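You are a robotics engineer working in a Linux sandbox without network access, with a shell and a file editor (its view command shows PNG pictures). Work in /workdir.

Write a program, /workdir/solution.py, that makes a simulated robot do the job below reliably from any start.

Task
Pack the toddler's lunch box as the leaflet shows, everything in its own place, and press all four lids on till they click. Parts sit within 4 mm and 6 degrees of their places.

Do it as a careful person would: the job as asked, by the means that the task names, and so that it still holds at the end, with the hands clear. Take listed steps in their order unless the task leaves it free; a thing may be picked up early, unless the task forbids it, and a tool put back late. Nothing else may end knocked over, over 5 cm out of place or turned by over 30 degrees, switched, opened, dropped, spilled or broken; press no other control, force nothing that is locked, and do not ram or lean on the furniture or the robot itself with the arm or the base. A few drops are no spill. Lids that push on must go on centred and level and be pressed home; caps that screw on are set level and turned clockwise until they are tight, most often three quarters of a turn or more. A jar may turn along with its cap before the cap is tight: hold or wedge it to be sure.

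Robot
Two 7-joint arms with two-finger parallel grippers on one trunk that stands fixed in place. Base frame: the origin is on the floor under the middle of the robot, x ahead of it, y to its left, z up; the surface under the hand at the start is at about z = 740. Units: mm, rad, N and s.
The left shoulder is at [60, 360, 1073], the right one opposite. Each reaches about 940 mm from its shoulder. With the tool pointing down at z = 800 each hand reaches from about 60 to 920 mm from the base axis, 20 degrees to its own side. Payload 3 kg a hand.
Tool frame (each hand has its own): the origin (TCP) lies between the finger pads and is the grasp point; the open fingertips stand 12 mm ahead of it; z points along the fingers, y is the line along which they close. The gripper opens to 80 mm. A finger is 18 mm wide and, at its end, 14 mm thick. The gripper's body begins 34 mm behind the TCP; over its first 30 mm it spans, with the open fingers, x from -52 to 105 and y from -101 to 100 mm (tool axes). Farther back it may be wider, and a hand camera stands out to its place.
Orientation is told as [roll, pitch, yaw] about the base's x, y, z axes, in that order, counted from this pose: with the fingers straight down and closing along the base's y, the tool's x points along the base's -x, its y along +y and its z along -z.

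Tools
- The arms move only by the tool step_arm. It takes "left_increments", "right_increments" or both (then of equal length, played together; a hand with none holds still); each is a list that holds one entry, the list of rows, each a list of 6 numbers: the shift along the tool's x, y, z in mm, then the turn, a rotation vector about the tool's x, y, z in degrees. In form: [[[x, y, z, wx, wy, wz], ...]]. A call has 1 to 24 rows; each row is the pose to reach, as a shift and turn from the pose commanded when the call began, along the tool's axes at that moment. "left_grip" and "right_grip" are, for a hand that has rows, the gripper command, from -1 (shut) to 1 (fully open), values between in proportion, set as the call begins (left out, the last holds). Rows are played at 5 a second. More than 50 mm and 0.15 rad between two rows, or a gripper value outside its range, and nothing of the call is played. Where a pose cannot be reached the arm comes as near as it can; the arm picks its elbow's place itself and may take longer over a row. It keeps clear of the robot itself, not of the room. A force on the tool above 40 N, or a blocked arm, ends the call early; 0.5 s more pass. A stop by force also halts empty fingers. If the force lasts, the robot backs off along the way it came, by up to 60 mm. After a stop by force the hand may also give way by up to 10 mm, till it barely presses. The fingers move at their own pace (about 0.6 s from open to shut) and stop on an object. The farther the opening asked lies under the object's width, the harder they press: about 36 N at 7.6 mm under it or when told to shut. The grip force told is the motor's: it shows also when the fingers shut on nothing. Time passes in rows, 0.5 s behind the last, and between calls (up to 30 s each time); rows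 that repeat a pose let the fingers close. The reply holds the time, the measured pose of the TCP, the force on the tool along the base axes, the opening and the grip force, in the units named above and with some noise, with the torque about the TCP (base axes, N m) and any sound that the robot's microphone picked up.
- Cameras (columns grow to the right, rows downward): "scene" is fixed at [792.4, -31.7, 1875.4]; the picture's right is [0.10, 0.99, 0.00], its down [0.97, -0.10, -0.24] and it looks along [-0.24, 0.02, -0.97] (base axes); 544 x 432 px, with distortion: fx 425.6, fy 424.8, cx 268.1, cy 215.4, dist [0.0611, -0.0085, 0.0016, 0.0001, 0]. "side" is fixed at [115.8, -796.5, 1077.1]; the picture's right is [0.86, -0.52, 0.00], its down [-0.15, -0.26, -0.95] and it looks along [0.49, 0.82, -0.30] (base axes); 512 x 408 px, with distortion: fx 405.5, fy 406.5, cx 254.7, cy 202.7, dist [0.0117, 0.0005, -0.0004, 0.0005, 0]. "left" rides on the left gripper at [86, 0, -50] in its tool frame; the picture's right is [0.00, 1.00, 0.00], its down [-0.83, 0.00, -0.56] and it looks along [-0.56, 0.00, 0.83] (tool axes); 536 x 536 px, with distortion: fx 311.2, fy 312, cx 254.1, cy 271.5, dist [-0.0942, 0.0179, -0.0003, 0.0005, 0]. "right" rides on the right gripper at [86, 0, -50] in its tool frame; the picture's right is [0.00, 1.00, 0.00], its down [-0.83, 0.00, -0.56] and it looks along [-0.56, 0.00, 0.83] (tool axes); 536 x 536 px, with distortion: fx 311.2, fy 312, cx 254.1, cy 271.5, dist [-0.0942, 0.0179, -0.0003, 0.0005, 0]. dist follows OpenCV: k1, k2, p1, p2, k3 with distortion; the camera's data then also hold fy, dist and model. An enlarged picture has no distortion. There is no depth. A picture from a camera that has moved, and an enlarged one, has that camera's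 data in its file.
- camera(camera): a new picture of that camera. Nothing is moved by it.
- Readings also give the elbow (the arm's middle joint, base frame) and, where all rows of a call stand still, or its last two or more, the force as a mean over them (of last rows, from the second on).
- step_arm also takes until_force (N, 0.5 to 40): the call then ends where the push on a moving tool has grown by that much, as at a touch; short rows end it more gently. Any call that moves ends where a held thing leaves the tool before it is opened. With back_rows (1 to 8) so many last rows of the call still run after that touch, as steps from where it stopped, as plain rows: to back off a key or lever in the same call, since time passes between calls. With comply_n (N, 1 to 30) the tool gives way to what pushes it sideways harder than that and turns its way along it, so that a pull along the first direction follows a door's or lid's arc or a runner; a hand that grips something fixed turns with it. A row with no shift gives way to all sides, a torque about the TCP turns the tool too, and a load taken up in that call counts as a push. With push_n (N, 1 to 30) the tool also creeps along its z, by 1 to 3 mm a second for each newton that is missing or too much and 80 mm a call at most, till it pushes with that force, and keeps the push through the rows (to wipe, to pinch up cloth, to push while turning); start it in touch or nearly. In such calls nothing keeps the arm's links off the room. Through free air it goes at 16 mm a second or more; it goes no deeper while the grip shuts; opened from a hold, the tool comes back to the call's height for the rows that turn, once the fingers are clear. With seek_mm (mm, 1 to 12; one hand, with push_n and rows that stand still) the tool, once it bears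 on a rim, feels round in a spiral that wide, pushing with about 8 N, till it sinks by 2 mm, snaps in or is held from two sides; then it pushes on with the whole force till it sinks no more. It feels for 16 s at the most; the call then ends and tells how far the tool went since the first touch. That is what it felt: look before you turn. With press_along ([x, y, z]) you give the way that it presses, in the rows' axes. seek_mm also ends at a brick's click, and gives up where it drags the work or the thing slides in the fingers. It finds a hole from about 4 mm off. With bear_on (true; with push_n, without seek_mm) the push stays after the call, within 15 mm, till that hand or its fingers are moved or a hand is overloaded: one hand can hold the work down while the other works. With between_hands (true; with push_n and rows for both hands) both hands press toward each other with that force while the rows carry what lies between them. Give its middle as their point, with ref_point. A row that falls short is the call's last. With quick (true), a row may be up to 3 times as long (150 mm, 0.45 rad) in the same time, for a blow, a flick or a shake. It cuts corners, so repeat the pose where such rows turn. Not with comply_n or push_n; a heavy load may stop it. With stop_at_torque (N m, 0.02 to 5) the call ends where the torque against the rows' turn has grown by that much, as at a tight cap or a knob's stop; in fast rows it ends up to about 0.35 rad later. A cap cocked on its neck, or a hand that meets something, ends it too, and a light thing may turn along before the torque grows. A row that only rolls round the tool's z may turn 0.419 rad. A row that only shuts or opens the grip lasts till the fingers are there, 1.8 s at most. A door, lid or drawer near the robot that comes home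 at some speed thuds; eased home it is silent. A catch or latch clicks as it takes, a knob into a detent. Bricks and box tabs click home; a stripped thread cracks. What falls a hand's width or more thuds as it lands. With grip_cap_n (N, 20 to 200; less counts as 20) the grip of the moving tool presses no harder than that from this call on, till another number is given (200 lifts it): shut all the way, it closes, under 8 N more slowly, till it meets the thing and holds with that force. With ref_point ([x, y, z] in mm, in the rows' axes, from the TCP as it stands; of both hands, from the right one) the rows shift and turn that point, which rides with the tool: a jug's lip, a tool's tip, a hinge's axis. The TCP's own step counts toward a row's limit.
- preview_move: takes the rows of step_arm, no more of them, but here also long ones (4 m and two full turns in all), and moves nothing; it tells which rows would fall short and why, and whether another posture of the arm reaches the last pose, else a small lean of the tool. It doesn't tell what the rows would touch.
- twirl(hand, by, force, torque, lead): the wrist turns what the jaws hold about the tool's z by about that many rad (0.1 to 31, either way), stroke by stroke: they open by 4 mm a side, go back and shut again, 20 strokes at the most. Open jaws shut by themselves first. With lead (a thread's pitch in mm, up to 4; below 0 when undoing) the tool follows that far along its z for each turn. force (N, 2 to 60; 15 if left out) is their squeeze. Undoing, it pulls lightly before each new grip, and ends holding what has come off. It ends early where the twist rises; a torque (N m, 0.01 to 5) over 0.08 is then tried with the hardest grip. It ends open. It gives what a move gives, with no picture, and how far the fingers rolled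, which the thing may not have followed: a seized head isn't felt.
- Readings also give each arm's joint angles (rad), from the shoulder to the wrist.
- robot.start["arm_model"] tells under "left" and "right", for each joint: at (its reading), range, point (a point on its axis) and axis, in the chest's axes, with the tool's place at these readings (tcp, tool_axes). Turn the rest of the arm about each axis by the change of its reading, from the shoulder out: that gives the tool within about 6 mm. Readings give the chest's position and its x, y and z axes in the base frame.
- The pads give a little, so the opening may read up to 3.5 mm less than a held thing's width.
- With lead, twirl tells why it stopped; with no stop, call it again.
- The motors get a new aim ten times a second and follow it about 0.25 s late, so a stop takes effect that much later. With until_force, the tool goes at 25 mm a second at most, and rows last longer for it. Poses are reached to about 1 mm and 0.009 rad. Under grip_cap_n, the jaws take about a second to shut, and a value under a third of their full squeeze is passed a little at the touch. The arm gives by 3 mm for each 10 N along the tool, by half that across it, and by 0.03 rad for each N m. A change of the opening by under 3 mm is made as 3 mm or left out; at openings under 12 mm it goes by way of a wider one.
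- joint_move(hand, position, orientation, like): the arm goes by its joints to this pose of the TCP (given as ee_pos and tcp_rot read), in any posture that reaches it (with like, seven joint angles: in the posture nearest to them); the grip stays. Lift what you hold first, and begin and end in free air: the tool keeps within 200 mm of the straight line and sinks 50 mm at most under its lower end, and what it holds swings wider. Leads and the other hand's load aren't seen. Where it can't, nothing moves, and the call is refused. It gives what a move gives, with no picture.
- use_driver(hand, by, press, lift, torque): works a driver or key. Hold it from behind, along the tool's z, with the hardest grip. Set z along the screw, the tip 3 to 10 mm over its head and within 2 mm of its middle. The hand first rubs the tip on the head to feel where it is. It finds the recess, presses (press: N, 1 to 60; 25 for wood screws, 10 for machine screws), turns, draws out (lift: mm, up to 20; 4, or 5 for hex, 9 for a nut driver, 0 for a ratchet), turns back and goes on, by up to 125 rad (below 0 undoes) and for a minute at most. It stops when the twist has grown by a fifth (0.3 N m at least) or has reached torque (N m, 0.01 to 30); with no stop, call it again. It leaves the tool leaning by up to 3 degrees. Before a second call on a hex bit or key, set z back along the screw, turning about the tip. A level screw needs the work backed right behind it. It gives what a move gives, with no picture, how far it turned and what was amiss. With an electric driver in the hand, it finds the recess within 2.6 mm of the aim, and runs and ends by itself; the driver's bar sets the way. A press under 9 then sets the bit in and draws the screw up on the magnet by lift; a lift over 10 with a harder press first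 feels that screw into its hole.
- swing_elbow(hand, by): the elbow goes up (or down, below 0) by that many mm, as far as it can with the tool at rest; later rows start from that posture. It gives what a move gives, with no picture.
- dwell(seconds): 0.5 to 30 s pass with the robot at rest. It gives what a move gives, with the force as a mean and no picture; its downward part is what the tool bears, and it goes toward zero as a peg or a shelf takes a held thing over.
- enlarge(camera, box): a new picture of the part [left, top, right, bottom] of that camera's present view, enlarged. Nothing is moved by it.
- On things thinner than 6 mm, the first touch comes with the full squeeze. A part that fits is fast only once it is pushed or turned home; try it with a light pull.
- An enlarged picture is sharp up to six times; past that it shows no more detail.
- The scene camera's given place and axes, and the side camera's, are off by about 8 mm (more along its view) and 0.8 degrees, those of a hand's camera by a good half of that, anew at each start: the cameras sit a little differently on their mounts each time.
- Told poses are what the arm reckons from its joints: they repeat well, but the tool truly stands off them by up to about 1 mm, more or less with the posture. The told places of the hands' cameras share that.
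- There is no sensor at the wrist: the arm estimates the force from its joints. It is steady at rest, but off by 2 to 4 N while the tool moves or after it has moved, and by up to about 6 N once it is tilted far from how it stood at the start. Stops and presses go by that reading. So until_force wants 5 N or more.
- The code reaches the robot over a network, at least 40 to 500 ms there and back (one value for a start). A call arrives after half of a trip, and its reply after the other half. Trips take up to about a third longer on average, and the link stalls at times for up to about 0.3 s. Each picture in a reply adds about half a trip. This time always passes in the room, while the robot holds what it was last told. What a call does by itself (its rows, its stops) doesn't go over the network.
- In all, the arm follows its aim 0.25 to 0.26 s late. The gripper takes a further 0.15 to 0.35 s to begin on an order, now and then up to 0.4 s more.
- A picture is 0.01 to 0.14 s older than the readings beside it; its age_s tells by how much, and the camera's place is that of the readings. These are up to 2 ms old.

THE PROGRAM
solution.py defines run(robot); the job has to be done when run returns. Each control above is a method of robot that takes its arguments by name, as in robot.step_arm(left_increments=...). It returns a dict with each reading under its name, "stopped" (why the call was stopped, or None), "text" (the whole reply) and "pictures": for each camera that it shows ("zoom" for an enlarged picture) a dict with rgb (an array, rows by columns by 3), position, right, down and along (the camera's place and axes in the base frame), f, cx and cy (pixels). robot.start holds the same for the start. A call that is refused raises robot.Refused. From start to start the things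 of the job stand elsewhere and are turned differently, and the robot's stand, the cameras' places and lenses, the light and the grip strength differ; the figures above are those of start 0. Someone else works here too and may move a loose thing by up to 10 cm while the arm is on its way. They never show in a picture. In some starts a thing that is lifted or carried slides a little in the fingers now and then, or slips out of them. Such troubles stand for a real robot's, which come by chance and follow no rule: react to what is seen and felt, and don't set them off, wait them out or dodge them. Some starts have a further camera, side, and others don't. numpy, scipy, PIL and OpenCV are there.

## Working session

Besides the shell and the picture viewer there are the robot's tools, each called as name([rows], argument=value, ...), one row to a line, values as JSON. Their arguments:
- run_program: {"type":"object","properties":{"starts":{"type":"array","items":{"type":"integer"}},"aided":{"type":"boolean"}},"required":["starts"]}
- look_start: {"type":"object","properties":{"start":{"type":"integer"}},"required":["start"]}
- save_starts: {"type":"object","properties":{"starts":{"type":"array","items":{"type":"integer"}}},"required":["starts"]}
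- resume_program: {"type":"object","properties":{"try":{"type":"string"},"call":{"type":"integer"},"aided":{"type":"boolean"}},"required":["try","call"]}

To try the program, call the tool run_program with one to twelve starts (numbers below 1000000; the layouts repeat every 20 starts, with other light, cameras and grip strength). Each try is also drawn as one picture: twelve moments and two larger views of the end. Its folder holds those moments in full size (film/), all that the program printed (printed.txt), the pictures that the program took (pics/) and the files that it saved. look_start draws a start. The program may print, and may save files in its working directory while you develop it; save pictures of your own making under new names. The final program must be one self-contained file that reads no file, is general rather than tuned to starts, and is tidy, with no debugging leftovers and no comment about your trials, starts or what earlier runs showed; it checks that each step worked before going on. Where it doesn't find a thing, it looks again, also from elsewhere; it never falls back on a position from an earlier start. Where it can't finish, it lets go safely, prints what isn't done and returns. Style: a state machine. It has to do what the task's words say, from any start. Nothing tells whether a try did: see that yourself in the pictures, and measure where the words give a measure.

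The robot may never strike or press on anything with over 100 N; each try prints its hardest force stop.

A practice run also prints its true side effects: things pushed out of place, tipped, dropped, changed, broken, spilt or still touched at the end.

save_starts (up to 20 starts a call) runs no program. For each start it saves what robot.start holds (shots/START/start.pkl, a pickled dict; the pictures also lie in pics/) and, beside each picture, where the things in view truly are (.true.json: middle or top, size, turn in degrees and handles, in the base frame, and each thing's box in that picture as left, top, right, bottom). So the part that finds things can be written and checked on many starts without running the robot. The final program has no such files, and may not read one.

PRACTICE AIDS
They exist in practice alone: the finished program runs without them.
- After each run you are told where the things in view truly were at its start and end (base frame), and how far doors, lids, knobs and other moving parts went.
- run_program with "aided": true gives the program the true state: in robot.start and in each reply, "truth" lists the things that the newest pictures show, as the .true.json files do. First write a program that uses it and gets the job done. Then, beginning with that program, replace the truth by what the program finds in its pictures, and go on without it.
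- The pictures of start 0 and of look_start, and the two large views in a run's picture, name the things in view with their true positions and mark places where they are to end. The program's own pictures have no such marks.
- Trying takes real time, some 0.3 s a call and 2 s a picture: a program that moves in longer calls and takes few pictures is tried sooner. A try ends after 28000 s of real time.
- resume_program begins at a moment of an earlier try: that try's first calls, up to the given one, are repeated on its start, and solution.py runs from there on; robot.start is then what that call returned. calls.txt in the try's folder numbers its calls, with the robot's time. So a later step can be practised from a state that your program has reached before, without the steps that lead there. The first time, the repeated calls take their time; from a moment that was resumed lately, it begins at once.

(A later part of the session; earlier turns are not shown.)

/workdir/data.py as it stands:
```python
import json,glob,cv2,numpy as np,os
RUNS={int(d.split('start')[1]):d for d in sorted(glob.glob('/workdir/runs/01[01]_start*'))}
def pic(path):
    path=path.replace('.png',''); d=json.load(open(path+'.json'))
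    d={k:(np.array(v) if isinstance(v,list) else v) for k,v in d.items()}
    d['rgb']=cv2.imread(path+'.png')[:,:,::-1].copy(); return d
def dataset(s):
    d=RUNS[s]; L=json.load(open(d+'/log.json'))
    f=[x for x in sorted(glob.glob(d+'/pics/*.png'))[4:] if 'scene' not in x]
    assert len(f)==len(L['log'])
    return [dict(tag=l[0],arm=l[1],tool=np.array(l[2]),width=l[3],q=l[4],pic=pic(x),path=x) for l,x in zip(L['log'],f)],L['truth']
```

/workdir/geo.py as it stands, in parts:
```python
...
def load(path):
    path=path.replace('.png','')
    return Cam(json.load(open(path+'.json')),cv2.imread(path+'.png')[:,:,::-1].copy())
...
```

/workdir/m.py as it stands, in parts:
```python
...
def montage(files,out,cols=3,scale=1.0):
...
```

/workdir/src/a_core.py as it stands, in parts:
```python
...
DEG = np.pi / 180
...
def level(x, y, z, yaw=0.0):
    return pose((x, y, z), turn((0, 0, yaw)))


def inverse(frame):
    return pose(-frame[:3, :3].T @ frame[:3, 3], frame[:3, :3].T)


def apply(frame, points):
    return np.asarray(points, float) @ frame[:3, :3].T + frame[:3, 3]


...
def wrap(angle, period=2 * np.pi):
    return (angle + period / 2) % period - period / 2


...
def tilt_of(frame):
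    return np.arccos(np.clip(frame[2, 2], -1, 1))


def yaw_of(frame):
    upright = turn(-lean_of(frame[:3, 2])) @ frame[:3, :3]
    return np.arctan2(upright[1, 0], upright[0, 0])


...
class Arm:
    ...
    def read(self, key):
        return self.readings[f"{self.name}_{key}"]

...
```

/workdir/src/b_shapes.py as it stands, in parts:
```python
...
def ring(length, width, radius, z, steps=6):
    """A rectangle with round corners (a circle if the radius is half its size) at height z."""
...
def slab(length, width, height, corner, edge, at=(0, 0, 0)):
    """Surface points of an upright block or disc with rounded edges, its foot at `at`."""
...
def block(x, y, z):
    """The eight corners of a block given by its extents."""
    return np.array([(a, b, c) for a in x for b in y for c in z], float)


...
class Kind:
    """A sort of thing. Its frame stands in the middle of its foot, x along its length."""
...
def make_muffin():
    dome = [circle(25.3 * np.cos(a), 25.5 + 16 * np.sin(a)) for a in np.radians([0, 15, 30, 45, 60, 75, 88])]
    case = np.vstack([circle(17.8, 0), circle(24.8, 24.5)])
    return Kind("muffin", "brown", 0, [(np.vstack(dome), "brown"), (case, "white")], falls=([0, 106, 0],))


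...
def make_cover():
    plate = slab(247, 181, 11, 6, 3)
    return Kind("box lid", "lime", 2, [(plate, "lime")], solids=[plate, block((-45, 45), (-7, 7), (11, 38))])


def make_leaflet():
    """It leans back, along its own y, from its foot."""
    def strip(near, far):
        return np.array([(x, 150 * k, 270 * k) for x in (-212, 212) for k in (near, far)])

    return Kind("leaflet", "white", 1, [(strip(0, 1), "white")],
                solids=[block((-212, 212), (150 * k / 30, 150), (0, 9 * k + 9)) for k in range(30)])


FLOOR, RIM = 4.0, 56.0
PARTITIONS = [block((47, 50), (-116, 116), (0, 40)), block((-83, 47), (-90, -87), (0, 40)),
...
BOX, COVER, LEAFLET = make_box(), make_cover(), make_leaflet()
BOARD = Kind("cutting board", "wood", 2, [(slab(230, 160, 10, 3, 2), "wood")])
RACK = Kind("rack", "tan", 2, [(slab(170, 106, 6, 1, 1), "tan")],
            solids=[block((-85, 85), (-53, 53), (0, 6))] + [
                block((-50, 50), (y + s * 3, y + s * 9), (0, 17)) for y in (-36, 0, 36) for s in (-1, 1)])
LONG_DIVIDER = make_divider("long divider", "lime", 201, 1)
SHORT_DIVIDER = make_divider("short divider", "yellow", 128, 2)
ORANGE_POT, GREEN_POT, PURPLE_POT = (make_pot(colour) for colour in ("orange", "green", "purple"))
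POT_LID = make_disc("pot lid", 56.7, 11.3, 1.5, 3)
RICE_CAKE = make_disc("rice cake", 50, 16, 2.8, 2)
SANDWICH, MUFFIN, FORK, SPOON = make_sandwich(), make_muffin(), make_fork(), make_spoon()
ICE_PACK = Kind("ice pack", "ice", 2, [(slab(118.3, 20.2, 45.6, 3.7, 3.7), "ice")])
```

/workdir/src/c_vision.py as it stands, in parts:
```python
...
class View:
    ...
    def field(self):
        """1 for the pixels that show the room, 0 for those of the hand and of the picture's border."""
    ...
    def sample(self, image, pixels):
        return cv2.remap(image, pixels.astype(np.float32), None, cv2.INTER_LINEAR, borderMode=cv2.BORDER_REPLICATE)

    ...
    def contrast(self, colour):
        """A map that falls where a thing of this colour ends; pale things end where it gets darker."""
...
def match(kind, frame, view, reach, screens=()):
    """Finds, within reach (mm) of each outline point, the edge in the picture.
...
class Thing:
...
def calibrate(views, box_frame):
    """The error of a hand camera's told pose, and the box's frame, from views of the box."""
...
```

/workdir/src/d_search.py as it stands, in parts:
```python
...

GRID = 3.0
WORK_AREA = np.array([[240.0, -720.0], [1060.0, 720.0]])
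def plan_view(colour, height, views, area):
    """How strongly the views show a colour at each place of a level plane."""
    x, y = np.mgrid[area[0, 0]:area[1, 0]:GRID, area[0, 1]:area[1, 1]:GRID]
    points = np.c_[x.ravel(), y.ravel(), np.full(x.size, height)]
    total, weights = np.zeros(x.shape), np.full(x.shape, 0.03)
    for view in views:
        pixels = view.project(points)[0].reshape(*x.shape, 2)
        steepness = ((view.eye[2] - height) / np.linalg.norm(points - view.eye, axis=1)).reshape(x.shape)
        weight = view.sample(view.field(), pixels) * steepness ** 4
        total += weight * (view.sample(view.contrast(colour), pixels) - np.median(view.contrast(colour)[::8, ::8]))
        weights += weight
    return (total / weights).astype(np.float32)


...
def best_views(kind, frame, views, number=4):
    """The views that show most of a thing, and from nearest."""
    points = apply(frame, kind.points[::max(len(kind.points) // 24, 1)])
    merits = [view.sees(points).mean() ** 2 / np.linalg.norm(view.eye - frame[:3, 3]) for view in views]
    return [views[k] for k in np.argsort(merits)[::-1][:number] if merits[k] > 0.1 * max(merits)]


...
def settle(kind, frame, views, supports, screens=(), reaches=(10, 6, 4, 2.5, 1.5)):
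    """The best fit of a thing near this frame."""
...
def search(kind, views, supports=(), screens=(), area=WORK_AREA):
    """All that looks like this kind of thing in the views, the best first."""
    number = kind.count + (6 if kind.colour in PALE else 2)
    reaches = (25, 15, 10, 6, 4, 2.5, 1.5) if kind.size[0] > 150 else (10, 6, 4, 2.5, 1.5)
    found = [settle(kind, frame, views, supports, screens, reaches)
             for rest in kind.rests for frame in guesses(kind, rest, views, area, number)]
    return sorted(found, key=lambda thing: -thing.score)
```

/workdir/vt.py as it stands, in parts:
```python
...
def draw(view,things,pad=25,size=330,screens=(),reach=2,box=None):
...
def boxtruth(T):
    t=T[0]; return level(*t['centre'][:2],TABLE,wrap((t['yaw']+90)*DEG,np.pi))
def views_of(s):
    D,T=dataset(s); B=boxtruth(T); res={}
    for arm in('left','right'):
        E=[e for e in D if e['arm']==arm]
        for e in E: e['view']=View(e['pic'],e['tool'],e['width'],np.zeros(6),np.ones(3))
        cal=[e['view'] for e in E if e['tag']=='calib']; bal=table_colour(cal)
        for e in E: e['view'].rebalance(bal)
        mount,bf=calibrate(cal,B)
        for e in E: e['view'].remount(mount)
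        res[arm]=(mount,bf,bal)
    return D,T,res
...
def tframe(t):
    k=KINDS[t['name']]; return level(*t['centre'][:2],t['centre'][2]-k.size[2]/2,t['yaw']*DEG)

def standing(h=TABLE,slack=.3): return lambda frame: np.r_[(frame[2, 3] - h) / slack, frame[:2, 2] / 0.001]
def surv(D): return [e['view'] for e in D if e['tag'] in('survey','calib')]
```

View /workdir/a.png

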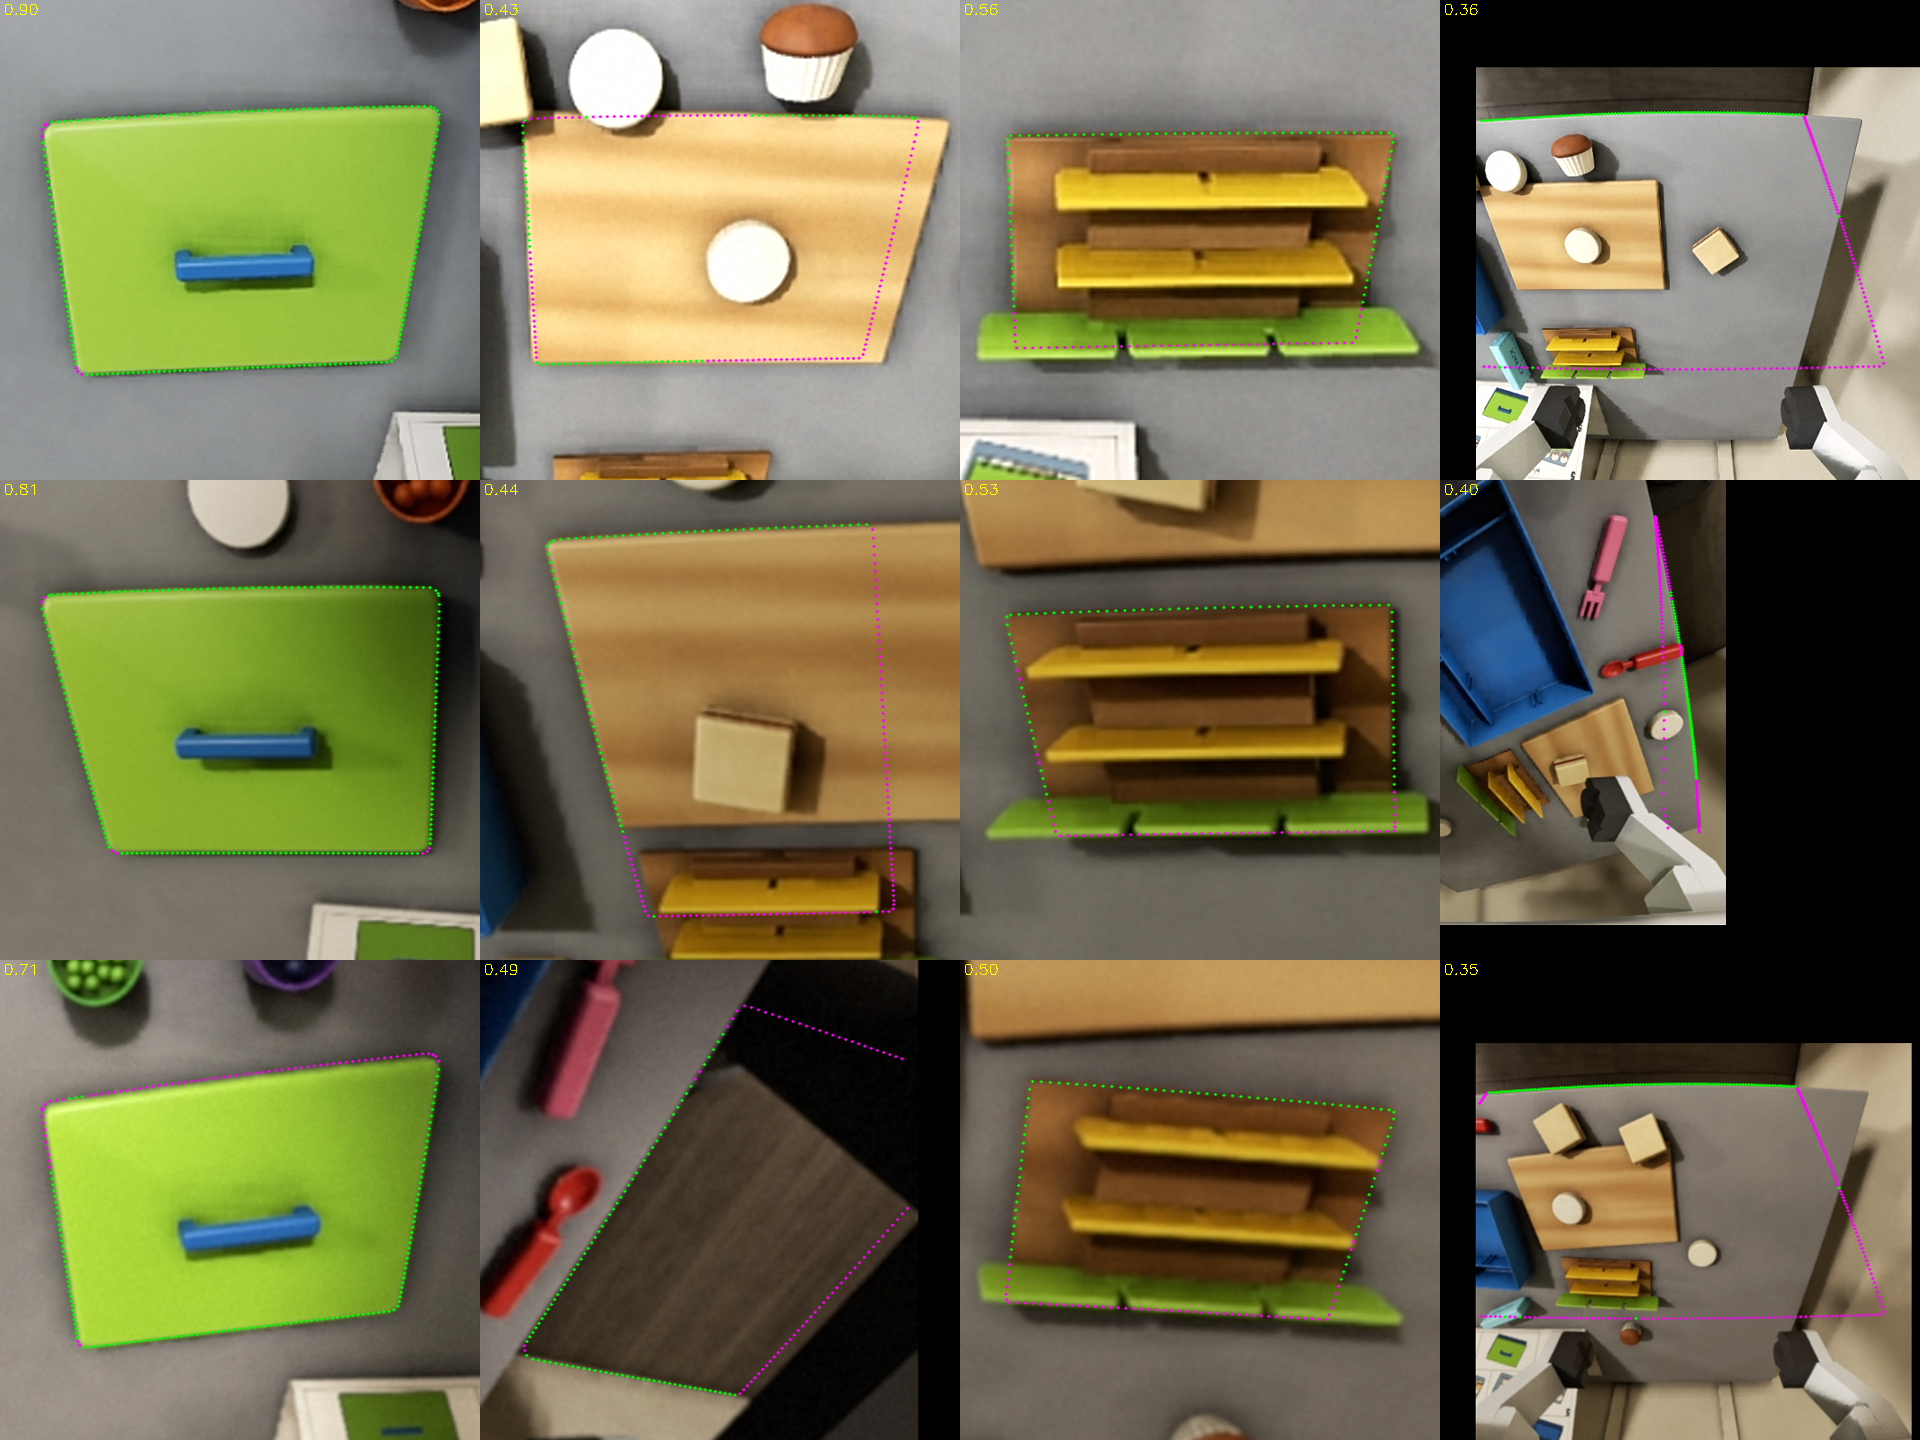

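```bash
cd /workdir && python3 - <<'EOF'
s=open('src/d_search.py').read()
s=s.replace("""        total += weight * (view.sample(view.contrast(colour), pixels) - np.median(view.contrast(colour)[::8, ::8]))
""","""        table = np.median(view.contrast(colour)[view.field() > 0][::16])
        total += weight * np.maximum(view.sample(view.contrast(colour), pixels) - table, -0.1)
""")
open('src/d_search.py','w').write(s)
s=open('src/b_shapes.py').read()
s=s.replace("slab(230, 160, 10, 3, 2)","slab(244, 162, 10, 3, 2)")
open('src/b_shapes.py','w').write(s)
EOF
cat > shp2.py <<'EOF'
from vt import *
import sys
np.set_printoptions(precision=2,suppress=True,linewidth=200)
def mk_cover(p): return Kind('c','lime',2,[(np.vstack([ring(p[0]-2*p[5],p[1]-2*p[5],p[3],0),slab(p[0],p[1],p[2]-p[6],p[3],p[4],(0,0,p[6]))]),'lime')])
def mk_board(p): return Kind('c','wood',2,[(slab(p[0],p[1],10,p[2],p[3]),'wood')])
def mk_leaf(p): return Kind('l','white',1,[(np.array([(x,p[1]*k,p[2]*k+p[3]) for x in(-p[0]/2,p[0]/2) for k in(0,1)]),'white')])
CASES={'cover':(mk_cover,[247,181,11,6,3,0,0.5],COVER,1),'board':(mk_board,[244,162,3,2],BOARD,1),'leaf':(mk_leaf,[424,150,270,0],LEAFLET,3)}
DATA={}
for s in [20,21,23,24,25,27]:
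    D,T,res=views_of(s); DATA[s]=(surv(D),boxtruth(T)); del D
for case in sys.argv[1:]:
    mk,p0,K,sc=CASES[case]; items=[]
    for s,(V,B) in DATA.items():
        if K is LEAFLET:
            F=sorted([settle(K,level(B[0,3]+dx,B[1,3]+dy,740,-np.pi/2),V,(),(),(25,15,10,6,4,2.5)) for dx in (200,230,260) for dy in (-60,-20,20)],key=lambda t:-t.score)
        else: F=search(K,V)
        print(s,F[0].frame[:2,3]-B[:2,3],'%.0f %.2f'%(yaw_of(F[0].frame)/DEG,F[0].score)); items.append([F[0].frame,best_views(K,F[0].frame,V,5 if sc>1 else 3)])
    def cost(p,keep=False,R=3):
        c=[];k=mk(p)
        for it in items:
            f=fit(k,it[0],it[1],standing(740,.02),(R,)).frame
            if keep: it[0]=f
            m=np.vstack([match(k,f,v,R) for v in it[1]]); d=np.minimum(abs(m[:,9]*m[:,7]),R*.8)
            c.append((m[:,8]*(np.log1p((d/R*5)**2)-2.85)).mean())
        return np.mean(c)
    p=np.array(p0,float)
    for st in (2,2,2,1,1,.5,.5):
        R=max(2.5,3*st*sc**.7); best=cost(p,True,R)
        for i in range(len(p)):
            for sg in (1,-1):
                q=p.copy(); q[i]+=sg*st*sc; c=cost(q,False,R)
                if c<best: p,best=q,c; break
    print(case,len(items),p,'%.2f'%(best),flush=True)
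    montage([draw(v,[Thing(mk(p),it[0])],size=480) for it in items[:2] for v in it[1][:4]],case+'.png',4)
EOF
python3 shp2.py cover board leaf
```

```text
20 [ 100.27 -291.01] 90 0.81
21 [ 199.41 -374.89] 171 0.75
23 [ 124.37 -316.63] 93 0.90
24 [ 122.95 -306.24] 98 0.71
25 [ 112.75 -399.35] 85 0.92
27 [  93.07 -277.48] 90 0.75
cover 6 [245.5 180.   13.5  10.    5.5   2.   -0.5] -1.97
20 [-47.08 311.97] 91 0.75
21 [-50.03 287.13] 92 0.46
23 [-55.11 296.24] 90 0.69
24 [-53.4  275.78] 94 0.49
25 [-48.94 278.08] 88 0.61
27 [-54.4  301.49] 88 0.67
board 6 [249.5 164.5   5.    3.5] -1.78
20 [260.53 -51.27] -95 0.82
21 [250.73 -15.01] -90 0.82
23 [265.17  35.84] -91 0.75
24 [262.89 -28.65] -89 0.85
25 [251.72 -34.14] -92 0.74
27 [239.85 -21.14] -95 0.83
leaf 6 [421.  148.5 262.5   3. ] -1.88
```

View /workdir/leaf.png

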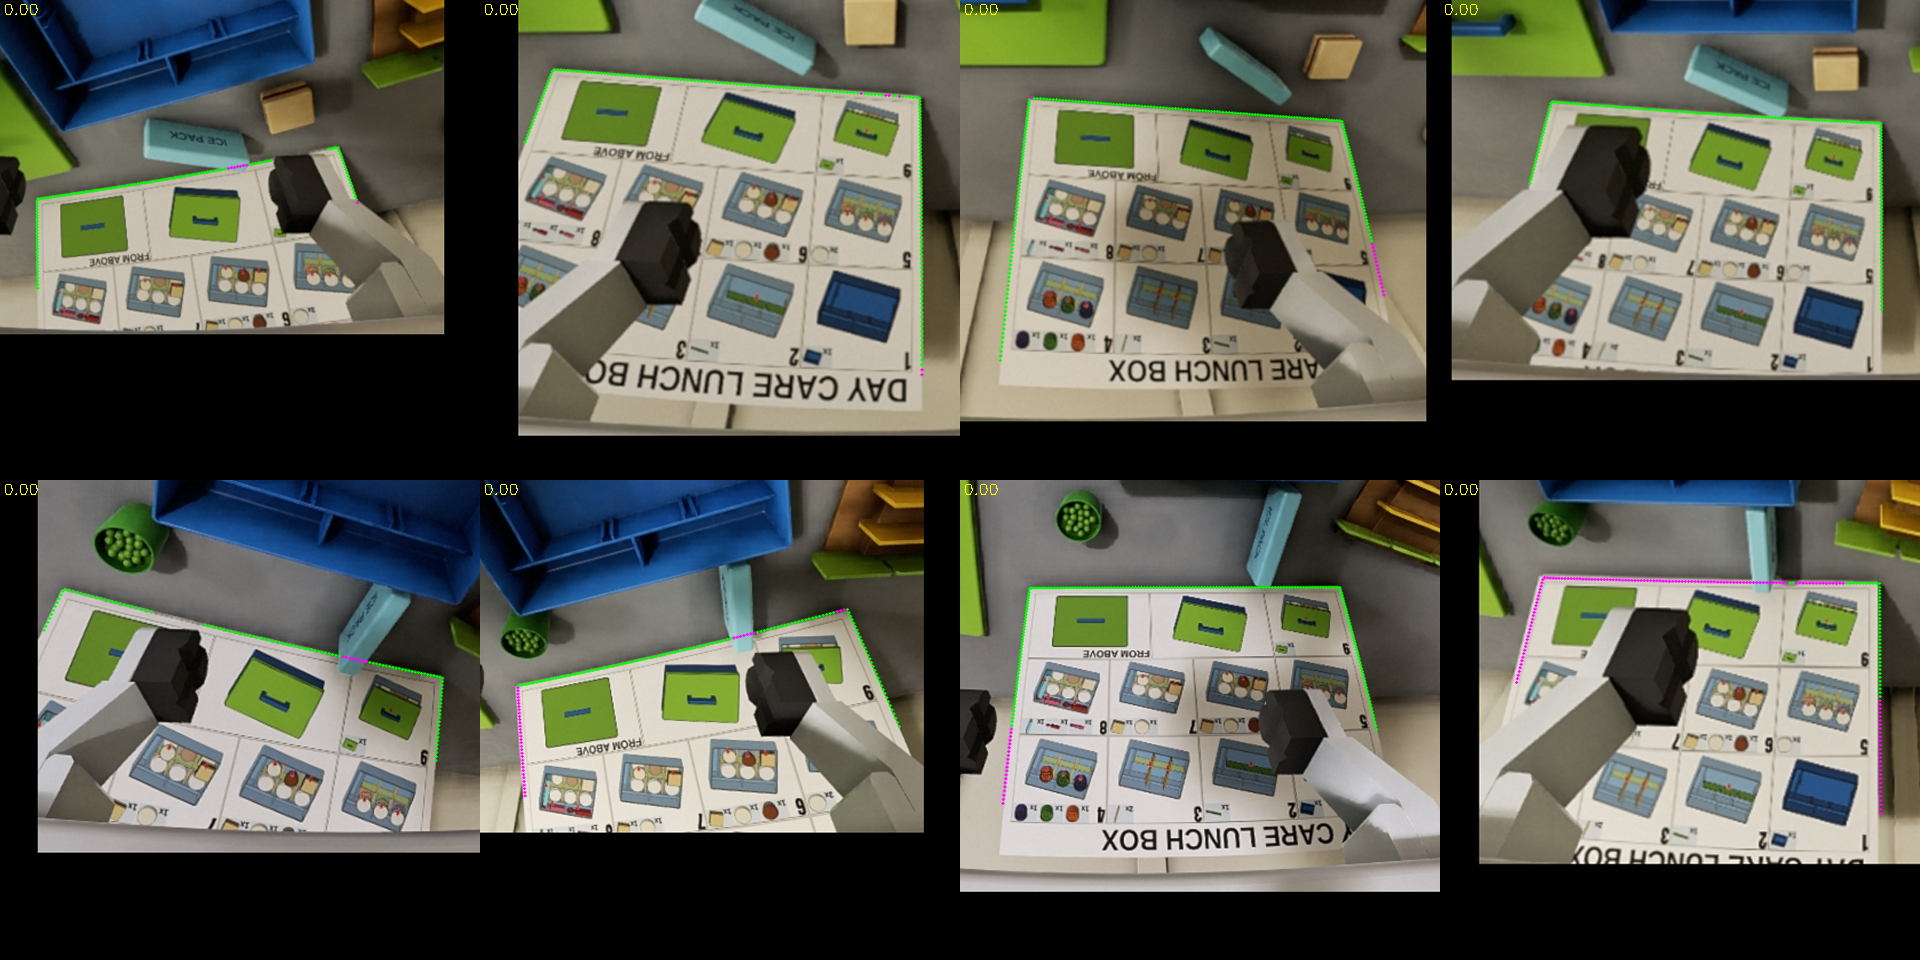

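```bash
cd /workdir && python3 - <<'EOF'
s=open('src/b_shapes.py').read()
s=s.replace("slab(244, 162, 10, 3, 2)","slab(250, 165, 10, 4, 3)").replace("slab(247, 181, 11, 6, 3)","slab(245.5, 180, 13, 8, 5)").replace("(-7, 7), (11, 38)","(-7, 7), (13, 38)")
a=s.index('def make_leaflet'); b=s.index('FLOOR, RIM')
s=s[:a]+'''def make_leaflet():
    """It leans back from its foot, along its own y."""
    sheet = np.array([(x, 150 * k, 2 + 265 * k) for x in (-210.5, 210.5) for k in (0, 1)])
    steps = [block((-212, 212), (5 * k - 1, 155), (0, 9 * k + 9)) for k in range(30)]
    return Kind("leaflet", "white", 1, [(sheet, "white")], solids=steps)


'''+s[b:]
open('src/b_shapes.py','w').write(s)
EOF
cat >> src/d_search.py <<'EOF'


def overlap(first, second):
    """Whether two fitted things claim the same room."""
    def inside(thing, other):
        local = apply(inverse(other.frame), thing.middle)
        return np.all(local[:2] > other.kind.points.min(0)[:2] - 8) and np.all(local[:2] < other.kind.points.max(0)[:2] + 8)

    if first.kind in SUPPORTS or second.kind in SUPPORTS:
        return first.kind in SUPPORTS and second.kind in SUPPORTS and (inside(first, second) or inside(second, first))
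    return inside(first, second) or inside(second, first)


def discover(wanted, views, known, area=WORK_AREA):
    """Looks for as many things of each kind as wanted says, apart from the known ones."""
    found = []
    for group in ((BOX, LEAFLET, COVER, BOARD, RACK), PARTS):
        there = known + found
        supports = [thing for thing in there if thing.kind in SUPPORTS]
        screens = [thing for thing in there if thing.kind in (BOX, RACK)]
        fits = [thing for kind in group if wanted.get(kind) for thing in search(kind, views, supports, screens, area)]
        for thing in sorted(fits, key=lambda thing: -thing.score):
            if (thing.score > CREDIBLE and sum(other.kind is thing.kind for other in found) < wanted[thing.kind]
                    and not any(overlap(thing, other) for other in known + found)):
                found.append(thing)
    return found
EOF
sed -i 's/^GRID = 3.0/GRID = 3.0\nCREDIBLE = 0.4/' src/d_search.py
cat >> src/b_shapes.py <<'EOF'
SUPPORTS = (BOARD, RACK)
PARTS = (LONG_DIVIDER, SHORT_DIVIDER, ORANGE_POT, GREEN_POT, PURPLE_POT, POT_LID, RICE_CAKE, SANDWICH, MUFFIN,
         FORK, SPOON, ICE_PACK)
KINDS = (BOX, LEAFLET, COVER) + SUPPORTS + PARTS
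EOF
sed -i 's/^KINDS={/KIND={/; s/k=KINDS\[/k=KIND[/' vt.py
cat > t6.py <<'EOF'
from vt import *
import sys
np.set_printoptions(precision=1,suppress=True,linewidth=200)
for s in (list(map(int,sys.argv[1:])) or RUNS):
    D,T,res=views_of(s); V=surv(D); t0=time.time()
    F=discover({k:k.count for k in KINDS},V,[])
    o='%d %.0fs '%(s,time.time()-t0)
    for k in KINDS:
        n=sum(t.kind is k for t in F)
        if n!=k.count: o+=' MISSING %s;'%k.name
    used=[]
    for t in T:
        c=[f for f in F if f.kind is KIND[t['name']]]
        if not c: continue
        f=min(c,key=lambda f:np.linalg.norm(f.middle-t['centre'])); e=f.middle-t['centre']; used.append(f)
        ye=wrap(yaw_of(f.frame)-t['yaw']*DEG,np.pi/(2 if f.kind is SANDWICH else 1))/DEG if f.kind.symmetry and f.kind is not BOX else 0
        te=tilt_of(f.frame)/DEG-t['tilt']
        if np.linalg.norm(e)>3.5 or abs(ye)>3 or abs(te)>5 or f.score<.6: o+=' %s e%s y%.0f t%.0f/%d s%.2f;'%(f.kind.name,e,ye,te,t['tilt'],f.score)
    o+=' || '+' '.join('%s %.2f'%(f.kind.name[-4:],f.score) for f in F if f not in used)
    print(o,flush=True)
    pickle.dump([(f.kind.name,f.frame) for f in F],open('world%d.pkl'%s,'wb'))
EOF
python3 t6.py
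```

```text
26 18s  MISSING short divider; MISSING muffin; short divider e[ 0.8  2.2 -0. ] y2 t0/0 s0.55; short divider e[-35.2   0.2  -0. ] y2 t0/0 s0.55; sandwich e[-1.1  1.3  0.2] y-0 t0/0 s0.46; sandwich e[ 1.8  0.4 -0. ] y-1 t0/0 s0.53; ||  lid 0.75 flet 0.70 oard 0.67 rack 0.45  lid 0.78  lid 0.76
20 18s  MISSING sandwich; sandwich e[ 186.  -175.7  -10.2] y12 t0/0 s0.65; ||  lid 0.93 flet 0.85 oard 0.80 rack 0.53  lid 0.81  lid 0.72
21 17s  MISSING muffin; long divider e[ 0.4 -2.4  0.1] y-1 t0/0 s0.48; short divider e[ 0.5 -1.7  0.1] y-0 t0/0 s0.53; short divider e[ 1.3 -2.3  0. ] y1 t0/0 s0.45; purple pot e[-1.2  1.  -0.1] y0 t0/0 s0.51; orange pot e[-0.8  0.1 -0.2] y0 t0/0 s0.59; sandwich e[3.8 0.7 0.2] y1 t0/0 s0.52; sandwich e[ 3.7  2.3 -1.3] y-2 t2/11 s0.60; ||  lid 0.75 flet 0.74 oard 0.57 rack 0.45  lid 0.64  lid 0.61
22 16s  MISSING sandwich; sandwich e[ 23.8 275.6   0.4] y11 t-0/15 s0.68; rice cake e[-3.5  2.  -0. ] y0 t0/0 s0.84; spoon e[-0.7  0.6 -0.4] y0 t0/0 s0.60; ||  lid 0.79 oard 0.67 rack 0.56 flet 0.52  lid 0.76  lid 0.73
23 16s  MISSING muffin; ||  lid 0.91 oard 0.84 flet 0.60 rack 0.56  lid 0.69  lid 0.69
24 17s  fork e[-1.6 -1.6 -0.2] y0 t0/0 s0.55; || flet 0.85  lid 0.83 oard 0.68 rack 0.50  lid 0.68  lid 0.63
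25 17s  MISSING rack; long divider e[ 6.5  0.5 -5.8] y0 t0/0 s0.40; short divider e[ 4.5  1.8 -6. ] y-0 t0/0 s0.44; sandwich e[2.7 0.2 0.1] y-1 t0/0 s0.56; sandwich e[ 2.3  1.6 -0.1] y-1 t0/0 s0.51; ||  lid 0.91 flet 0.67 oard 0.63  lid 0.88  lid 0.77
27 17s  purple pot e[-0.2  0.1 -0.1] y0 t0/0 s0.58; sandwich e[-0.5 -1.4  0.2] y1 t0/0 s0.58; sandwich e[ 0.6 -0.8  0. ] y-0 t0/0 s0.54; ||  lid 0.87 oard 0.75 flet 0.70 rack 0.51  lid 0.72  lid 0.72
28 17s  MISSING sandwich; sandwich e[-29.9 104.3  -0.9] y-22 t19/0 s0.69; ||  lid 0.99 flet 0.76 oard 0.75 rack 0.49  lid 0.79  lid 0.76
29 17s  MISSING fork; purple pot e[ 0.3  0.2 -0.1] y0 t0/0 s0.56; orange pot e[-1.3 -0.1 -0.2] y0 t0/0 s0.49; sandwich e[2.8 0.6 1.7] y-0 t0/12 s0.53; ice pack e[ 3.5  1.4 -0.3] y1 t0/0 s0.65; spoon e[ 1.2  0.7 -0.3] y-0 t0/0 s0.58; pot lid e[-0.6  0.9  0.5] y0 t0/0 s0.58; ||  lid 0.75 flet 0.62 rack 0.51 oard 0.51  lid 0.58  lid 0.56
31 16s  MISSING rack; MISSING long divider; MISSING short divider; MISSING sandwich; sandwich e[3.7 1.6 0.9] y-2 t2/10 s0.61; sandwich e[-129.3  -73.4    6.9] y-16 t12/0 s0.61; muffin e[-0.3  1.1  0.7] y0 t0/0 s0.50; ||  lid 0.76 flet 0.55 oard 0.51  lid 0.71  lid 0.66
34 16s  purple pot e[ 0.   1.5 -0.1] y0 t0/0 s0.59; sandwich e[2.4 2.5 0.3] y-1 t0/0 s0.55; sandwich e[0.5 2.9 0.2] y4 t0/0 s0.52; ||  lid 0.94 oard 0.64 flet 0.56 rack 0.48  lid 0.87  lid 0.75
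38 16s  green pot e[-0.3  0.1  0. ] y0 t0/0 s0.60; sandwich e[-0.1 -1.2  0.4] y0 t0/0 s0.56; ||  lid 0.88 oard 0.78 flet 0.73 rack 0.57  lid 0.77  lid 0.74
```

```bash
cd /workdir && python3 - <<'EOF'
s=open('vt.py').read()
s=s.replace("mount,bf=calibrate(cal,B)","mount,bf=calibrate([e['view'] for e in E if e['tag'] in('calib','survey')],B)")
open('vt.py','w').write(s)
EOF
cat > t1.py <<'EOF'
from vt import *
np.set_printoptions(precision=1,suppress=True,linewidth=200)
for s in RUNS:
    t0=time.time(); D,T,res=views_of(s); B=boxtruth(T); o=''
    for arm,(m,bf,bal) in res.items():
        th=[fit(BOX,bf,[e['view']],standing(slack=.3),(3,2,1.5)) for e in D if e['arm']==arm and e['tag'] in('calib','survey')]
        o+=' | err %s %.2f sc %s'%((bf-B)[:2,3],(yaw_of(bf)-yaw_of(B))/DEG,' '.join('%.1f'%(np.linalg.norm((t.frame-bf)[:3,3])) for t in th))
    print(s,o,'%.1fs'%(time.time()-t0))
EOF
python3 t1.py; python3 t6.py
```

```text
26  | err [-1.6  0.1] -0.48 sc 1.3 1.3 0.8 1.0 0.2 0.3 0.3 | err [0.2 0.2] -0.40 sc 0.7 2.0 0.6 0.3 0.3 0.2 0.2 1.4s
20  | err [-1.7 -1. ] -0.05 sc 0.3 0.3 0.3 0.5 0.2 0.2 0.2 | err [-0.3 -0.1] 0.05 sc 0.8 0.5 0.4 3.2 0.3 0.2 0.2 1.3s
21  | err [-0.2  0.7] 0.01 sc 2.3 0.4 0.4 0.0 0.2 0.1 0.1 | err [ 0.5 -0.3] -0.03 sc 1.0 0.5 0.4 0.7 0.1 0.1 0.1 1.1s
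22  | err [-1.5  1.2] -0.53 sc 0.0 0.4 0.1 0.0 0.2 0.1 0.2 | err [-0.2  1.6] -0.50 sc 1.1 0.4 0.3 0.8 0.1 0.2 0.1 1.1s
23  | err [ 0.2 -0.6] 0.10 sc 0.7 0.5 0.2 0.0 0.3 0.4 0.2 | err [-0.5 -0.3] -0.08 sc 0.8 0.7 0.3 1.0 0.2 0.2 0.2 1.1s
24  | err [-0.5 -1. ] -0.43 sc 1.6 0.7 0.7 0.6 0.3 0.3 0.2 | err [-0.6  0.2] -0.32 sc 1.7 0.6 0.3 0.9 0.5 0.4 0.3 1.1s
25  | err [1.8 0.4] 0.07 sc 0.1 0.9 1.8 0.6 0.2 0.3 0.2 | err [ 0.2 -0.4] -0.06 sc 0.9 0.4 0.2 1.0 0.1 0.0 0.1 1.1s
27  | err [ 1.1 -0.7] -0.47 sc 0.2 0.2 0.3 0.2 0.2 0.3 0.2 | err [ 0.4 -0.5] -0.45 sc 0.7 0.5 0.3 2.1 0.2 0.3 0.1 1.1s
28  | err [ 1.3 -0.9] 0.37 sc 0.4 0.2 0.2 0.4 0.1 0.2 0.2 | err [ 0.2 -1.4] 0.29 sc 0.4 0.6 0.3 0.0 0.4 0.3 0.3 1.2s
29  | err [2.1 0.2] -0.10 sc 4.4 0.4 0.3 0.0 0.3 0.3 0.3 | err [0.3 0.2] -0.14 sc 0.9 0.4 0.4 0.6 0.2 0.1 0.2 1.2s
31  | err [ 0.9 -0.1] -0.40 sc 0.0 0.5 0.4 0.0 0.2 0.1 0.1 | err [-0.2 -0.2] -0.50 sc 0.7 0.6 0.2 0.4 0.2 0.2 0.1 1.1s
34  | err [0.2 1.9] 0.03 sc 0.5 0.9 2.8 2.1 0.3 0.2 0.1 | err [0.4 1.3] 0.01 sc 0.7 0.5 0.1 0.9 0.2 0.0 0.2 1.1s
38  | err [-0.  -0.6] -0.46 sc 1.3 1.0 0.0 10.8 0.3 0.4 0.3 | err [-0.7 -0. ] -0.35 sc 0.9 0.9 0.2 1.2 0.1 0.2 0.1 1.1s
26 19s  MISSING short divider; MISSING muffin; short divider e[-35.5  -0.8  -0.1] y0 t0/0 s0.91; sandwich e[-0.3  1.1  0.3] y-0 t0/0 s0.58; fork e[-1.8  0.3 -0.4] y-1 t0/0 s0.50; || oard 0.83  lid 0.83 flet 0.79 rack 0.55  lid 0.86  lid 0.80
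20 17s  MISSING sandwich; sandwich e[ 185.4 -174.8  -10.1] y13 t0/0 s0.67; ||  lid 1.00 oard 0.93 flet 0.80 rack 0.60  lid 0.88  lid 0.82
21 17s  ||  lid 0.88 flet 0.77 oard 0.74 rack 0.62  lid 0.87  lid 0.85
22 16s  MISSING sandwich; sandwich e[ 23.6 275.7  -0.1] y11 t-0/15 s0.74; rice cake e[-1.9  3.6 -0. ] y0 t0/0 s0.84; ||  lid 0.87 oard 0.67 flet 0.55 rack 0.54  lid 0.82  lid 0.81
23 17s  MISSING muffin; ||  lid 0.91 oard 0.84 flet 0.73 rack 0.57  lid 0.71  lid 0.68
24 18s  ||  lid 1.00 oard 0.73 flet 0.70 rack 0.60  lid 0.84  lid 0.83
25 16s  sandwich e[1.7 1.6 0.1] y-0 t0/0 s0.59; ||  lid 0.92 oard 0.83 flet 0.57 rack 0.50  lid 0.76  lid 0.75
27 17s  || oard 0.95  lid 0.95 rack 0.60 flet 0.60  lid 0.85  lid 0.84
28 18s  MISSING sandwich; sandwich e[-29.4 104.2  -1.1] y-22 t19/0 s0.75; ||  lid 0.99 flet 0.80 oard 0.78 rack 0.49  lid 0.85  lid 0.79
29 19s  fork e[ 1.5 -0.9 -0.2] y0 t0/0 s0.52; ||  lid 0.86 flet 0.64 oard 0.60 rack 0.55  lid 0.85  lid 0.79
31 18s  ||  lid 0.92 flet 0.67 oard 0.64 rack 0.56  lid 0.85  lid 0.83
34 17s  ||  lid 0.94 oard 0.79 flet 0.63 rack 0.58  lid 0.89  lid 0.85
38 17s  ||  lid 0.99 oard 0.86 flet 0.72 rack 0.59  lid 0.88  lid 0.83
```

```bash
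cd /workdir && sed -i 's/falls=(\[0, 106, 0\],)/falls=([0, 75, 0],)/' src/b_shapes.py && python3 t6.py 23 26 && cat > t7.py <<'EOF'
from vt import *
ims=[]
for s,k,name in [(20,SANDWICH,'sandwich square'),(22,SANDWICH,'sandwich square'),(28,SANDWICH,'sandwich square'),(26,SHORT_DIVIDER,'short divider')]:
    D,T,res=views_of(s); V=surv(D)
    P=plan_view(k.colour,754,V,WORK_AREA)[50:240,200:450]
    ims.append(cv2.cvtColor(cv2.resize(np.clip(P*128+30,0,255).astype(np.uint8),(400,304)),cv2.COLOR_GRAY2BGR))
    sup=[Thing(BOARD if n=='cutting board' else RACK,f) for n,f in pickle.load(open('world%d.pkl'%s,'rb')) if n in('cutting board','rack')]
    for t in T:
        if t['name']==name:
            th=settle(k,tframe(t),V,sup,[x for x in sup if x.kind is RACK]); print(s,t['centre'],t['tilt'],th.score)
            ims+=[draw(v,[th],size=304) for v in best_views(k,th.frame,V)[:2]]
montage(ims,'a.png',5)
EOF
python3 t7.py
```

```text
23 17s  muffin e[ 2.  -5.2  1.2] y0 t-1/76 s0.49; ||  lid 0.91 oard 0.84 flet 0.73 rack 0.57  lid 0.71  lid 0.68
26 19s  MISSING short divider; MISSING muffin; short divider e[-35.5  -0.8  -0.1] y0 t0/0 s0.91; sandwich e[-0.3  1.1  0.3] y-0 t0/0 s0.58; fork e[-1.8  0.3 -0.4] y-1 t0/0 s0.50; || oard 0.83  lid 0.83 flet 0.79 rack 0.55  lid 0.86  lid 0.80
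20 [634.0, 326.0, 761.0] 0 0.5576106584600271
20 [820.0, 151.0, 751.0] 0 0.6692593086239518
22 [632.0, 90.0, 759.0] 15 0.19738224657487907
22 [657.0, 365.0, 757.0] 13 0.7340196014130325
28 [396.0, 476.0, 760.0] 18 0.7565597659168376
28 [426.0, 372.0, 761.0] 0 0.43520829843403297
26 [767.0, 339.0, 764.0] 0 0.9024099591932341
26 [803.0, 341.0, 764.0] 0 0.7168375421397486
```

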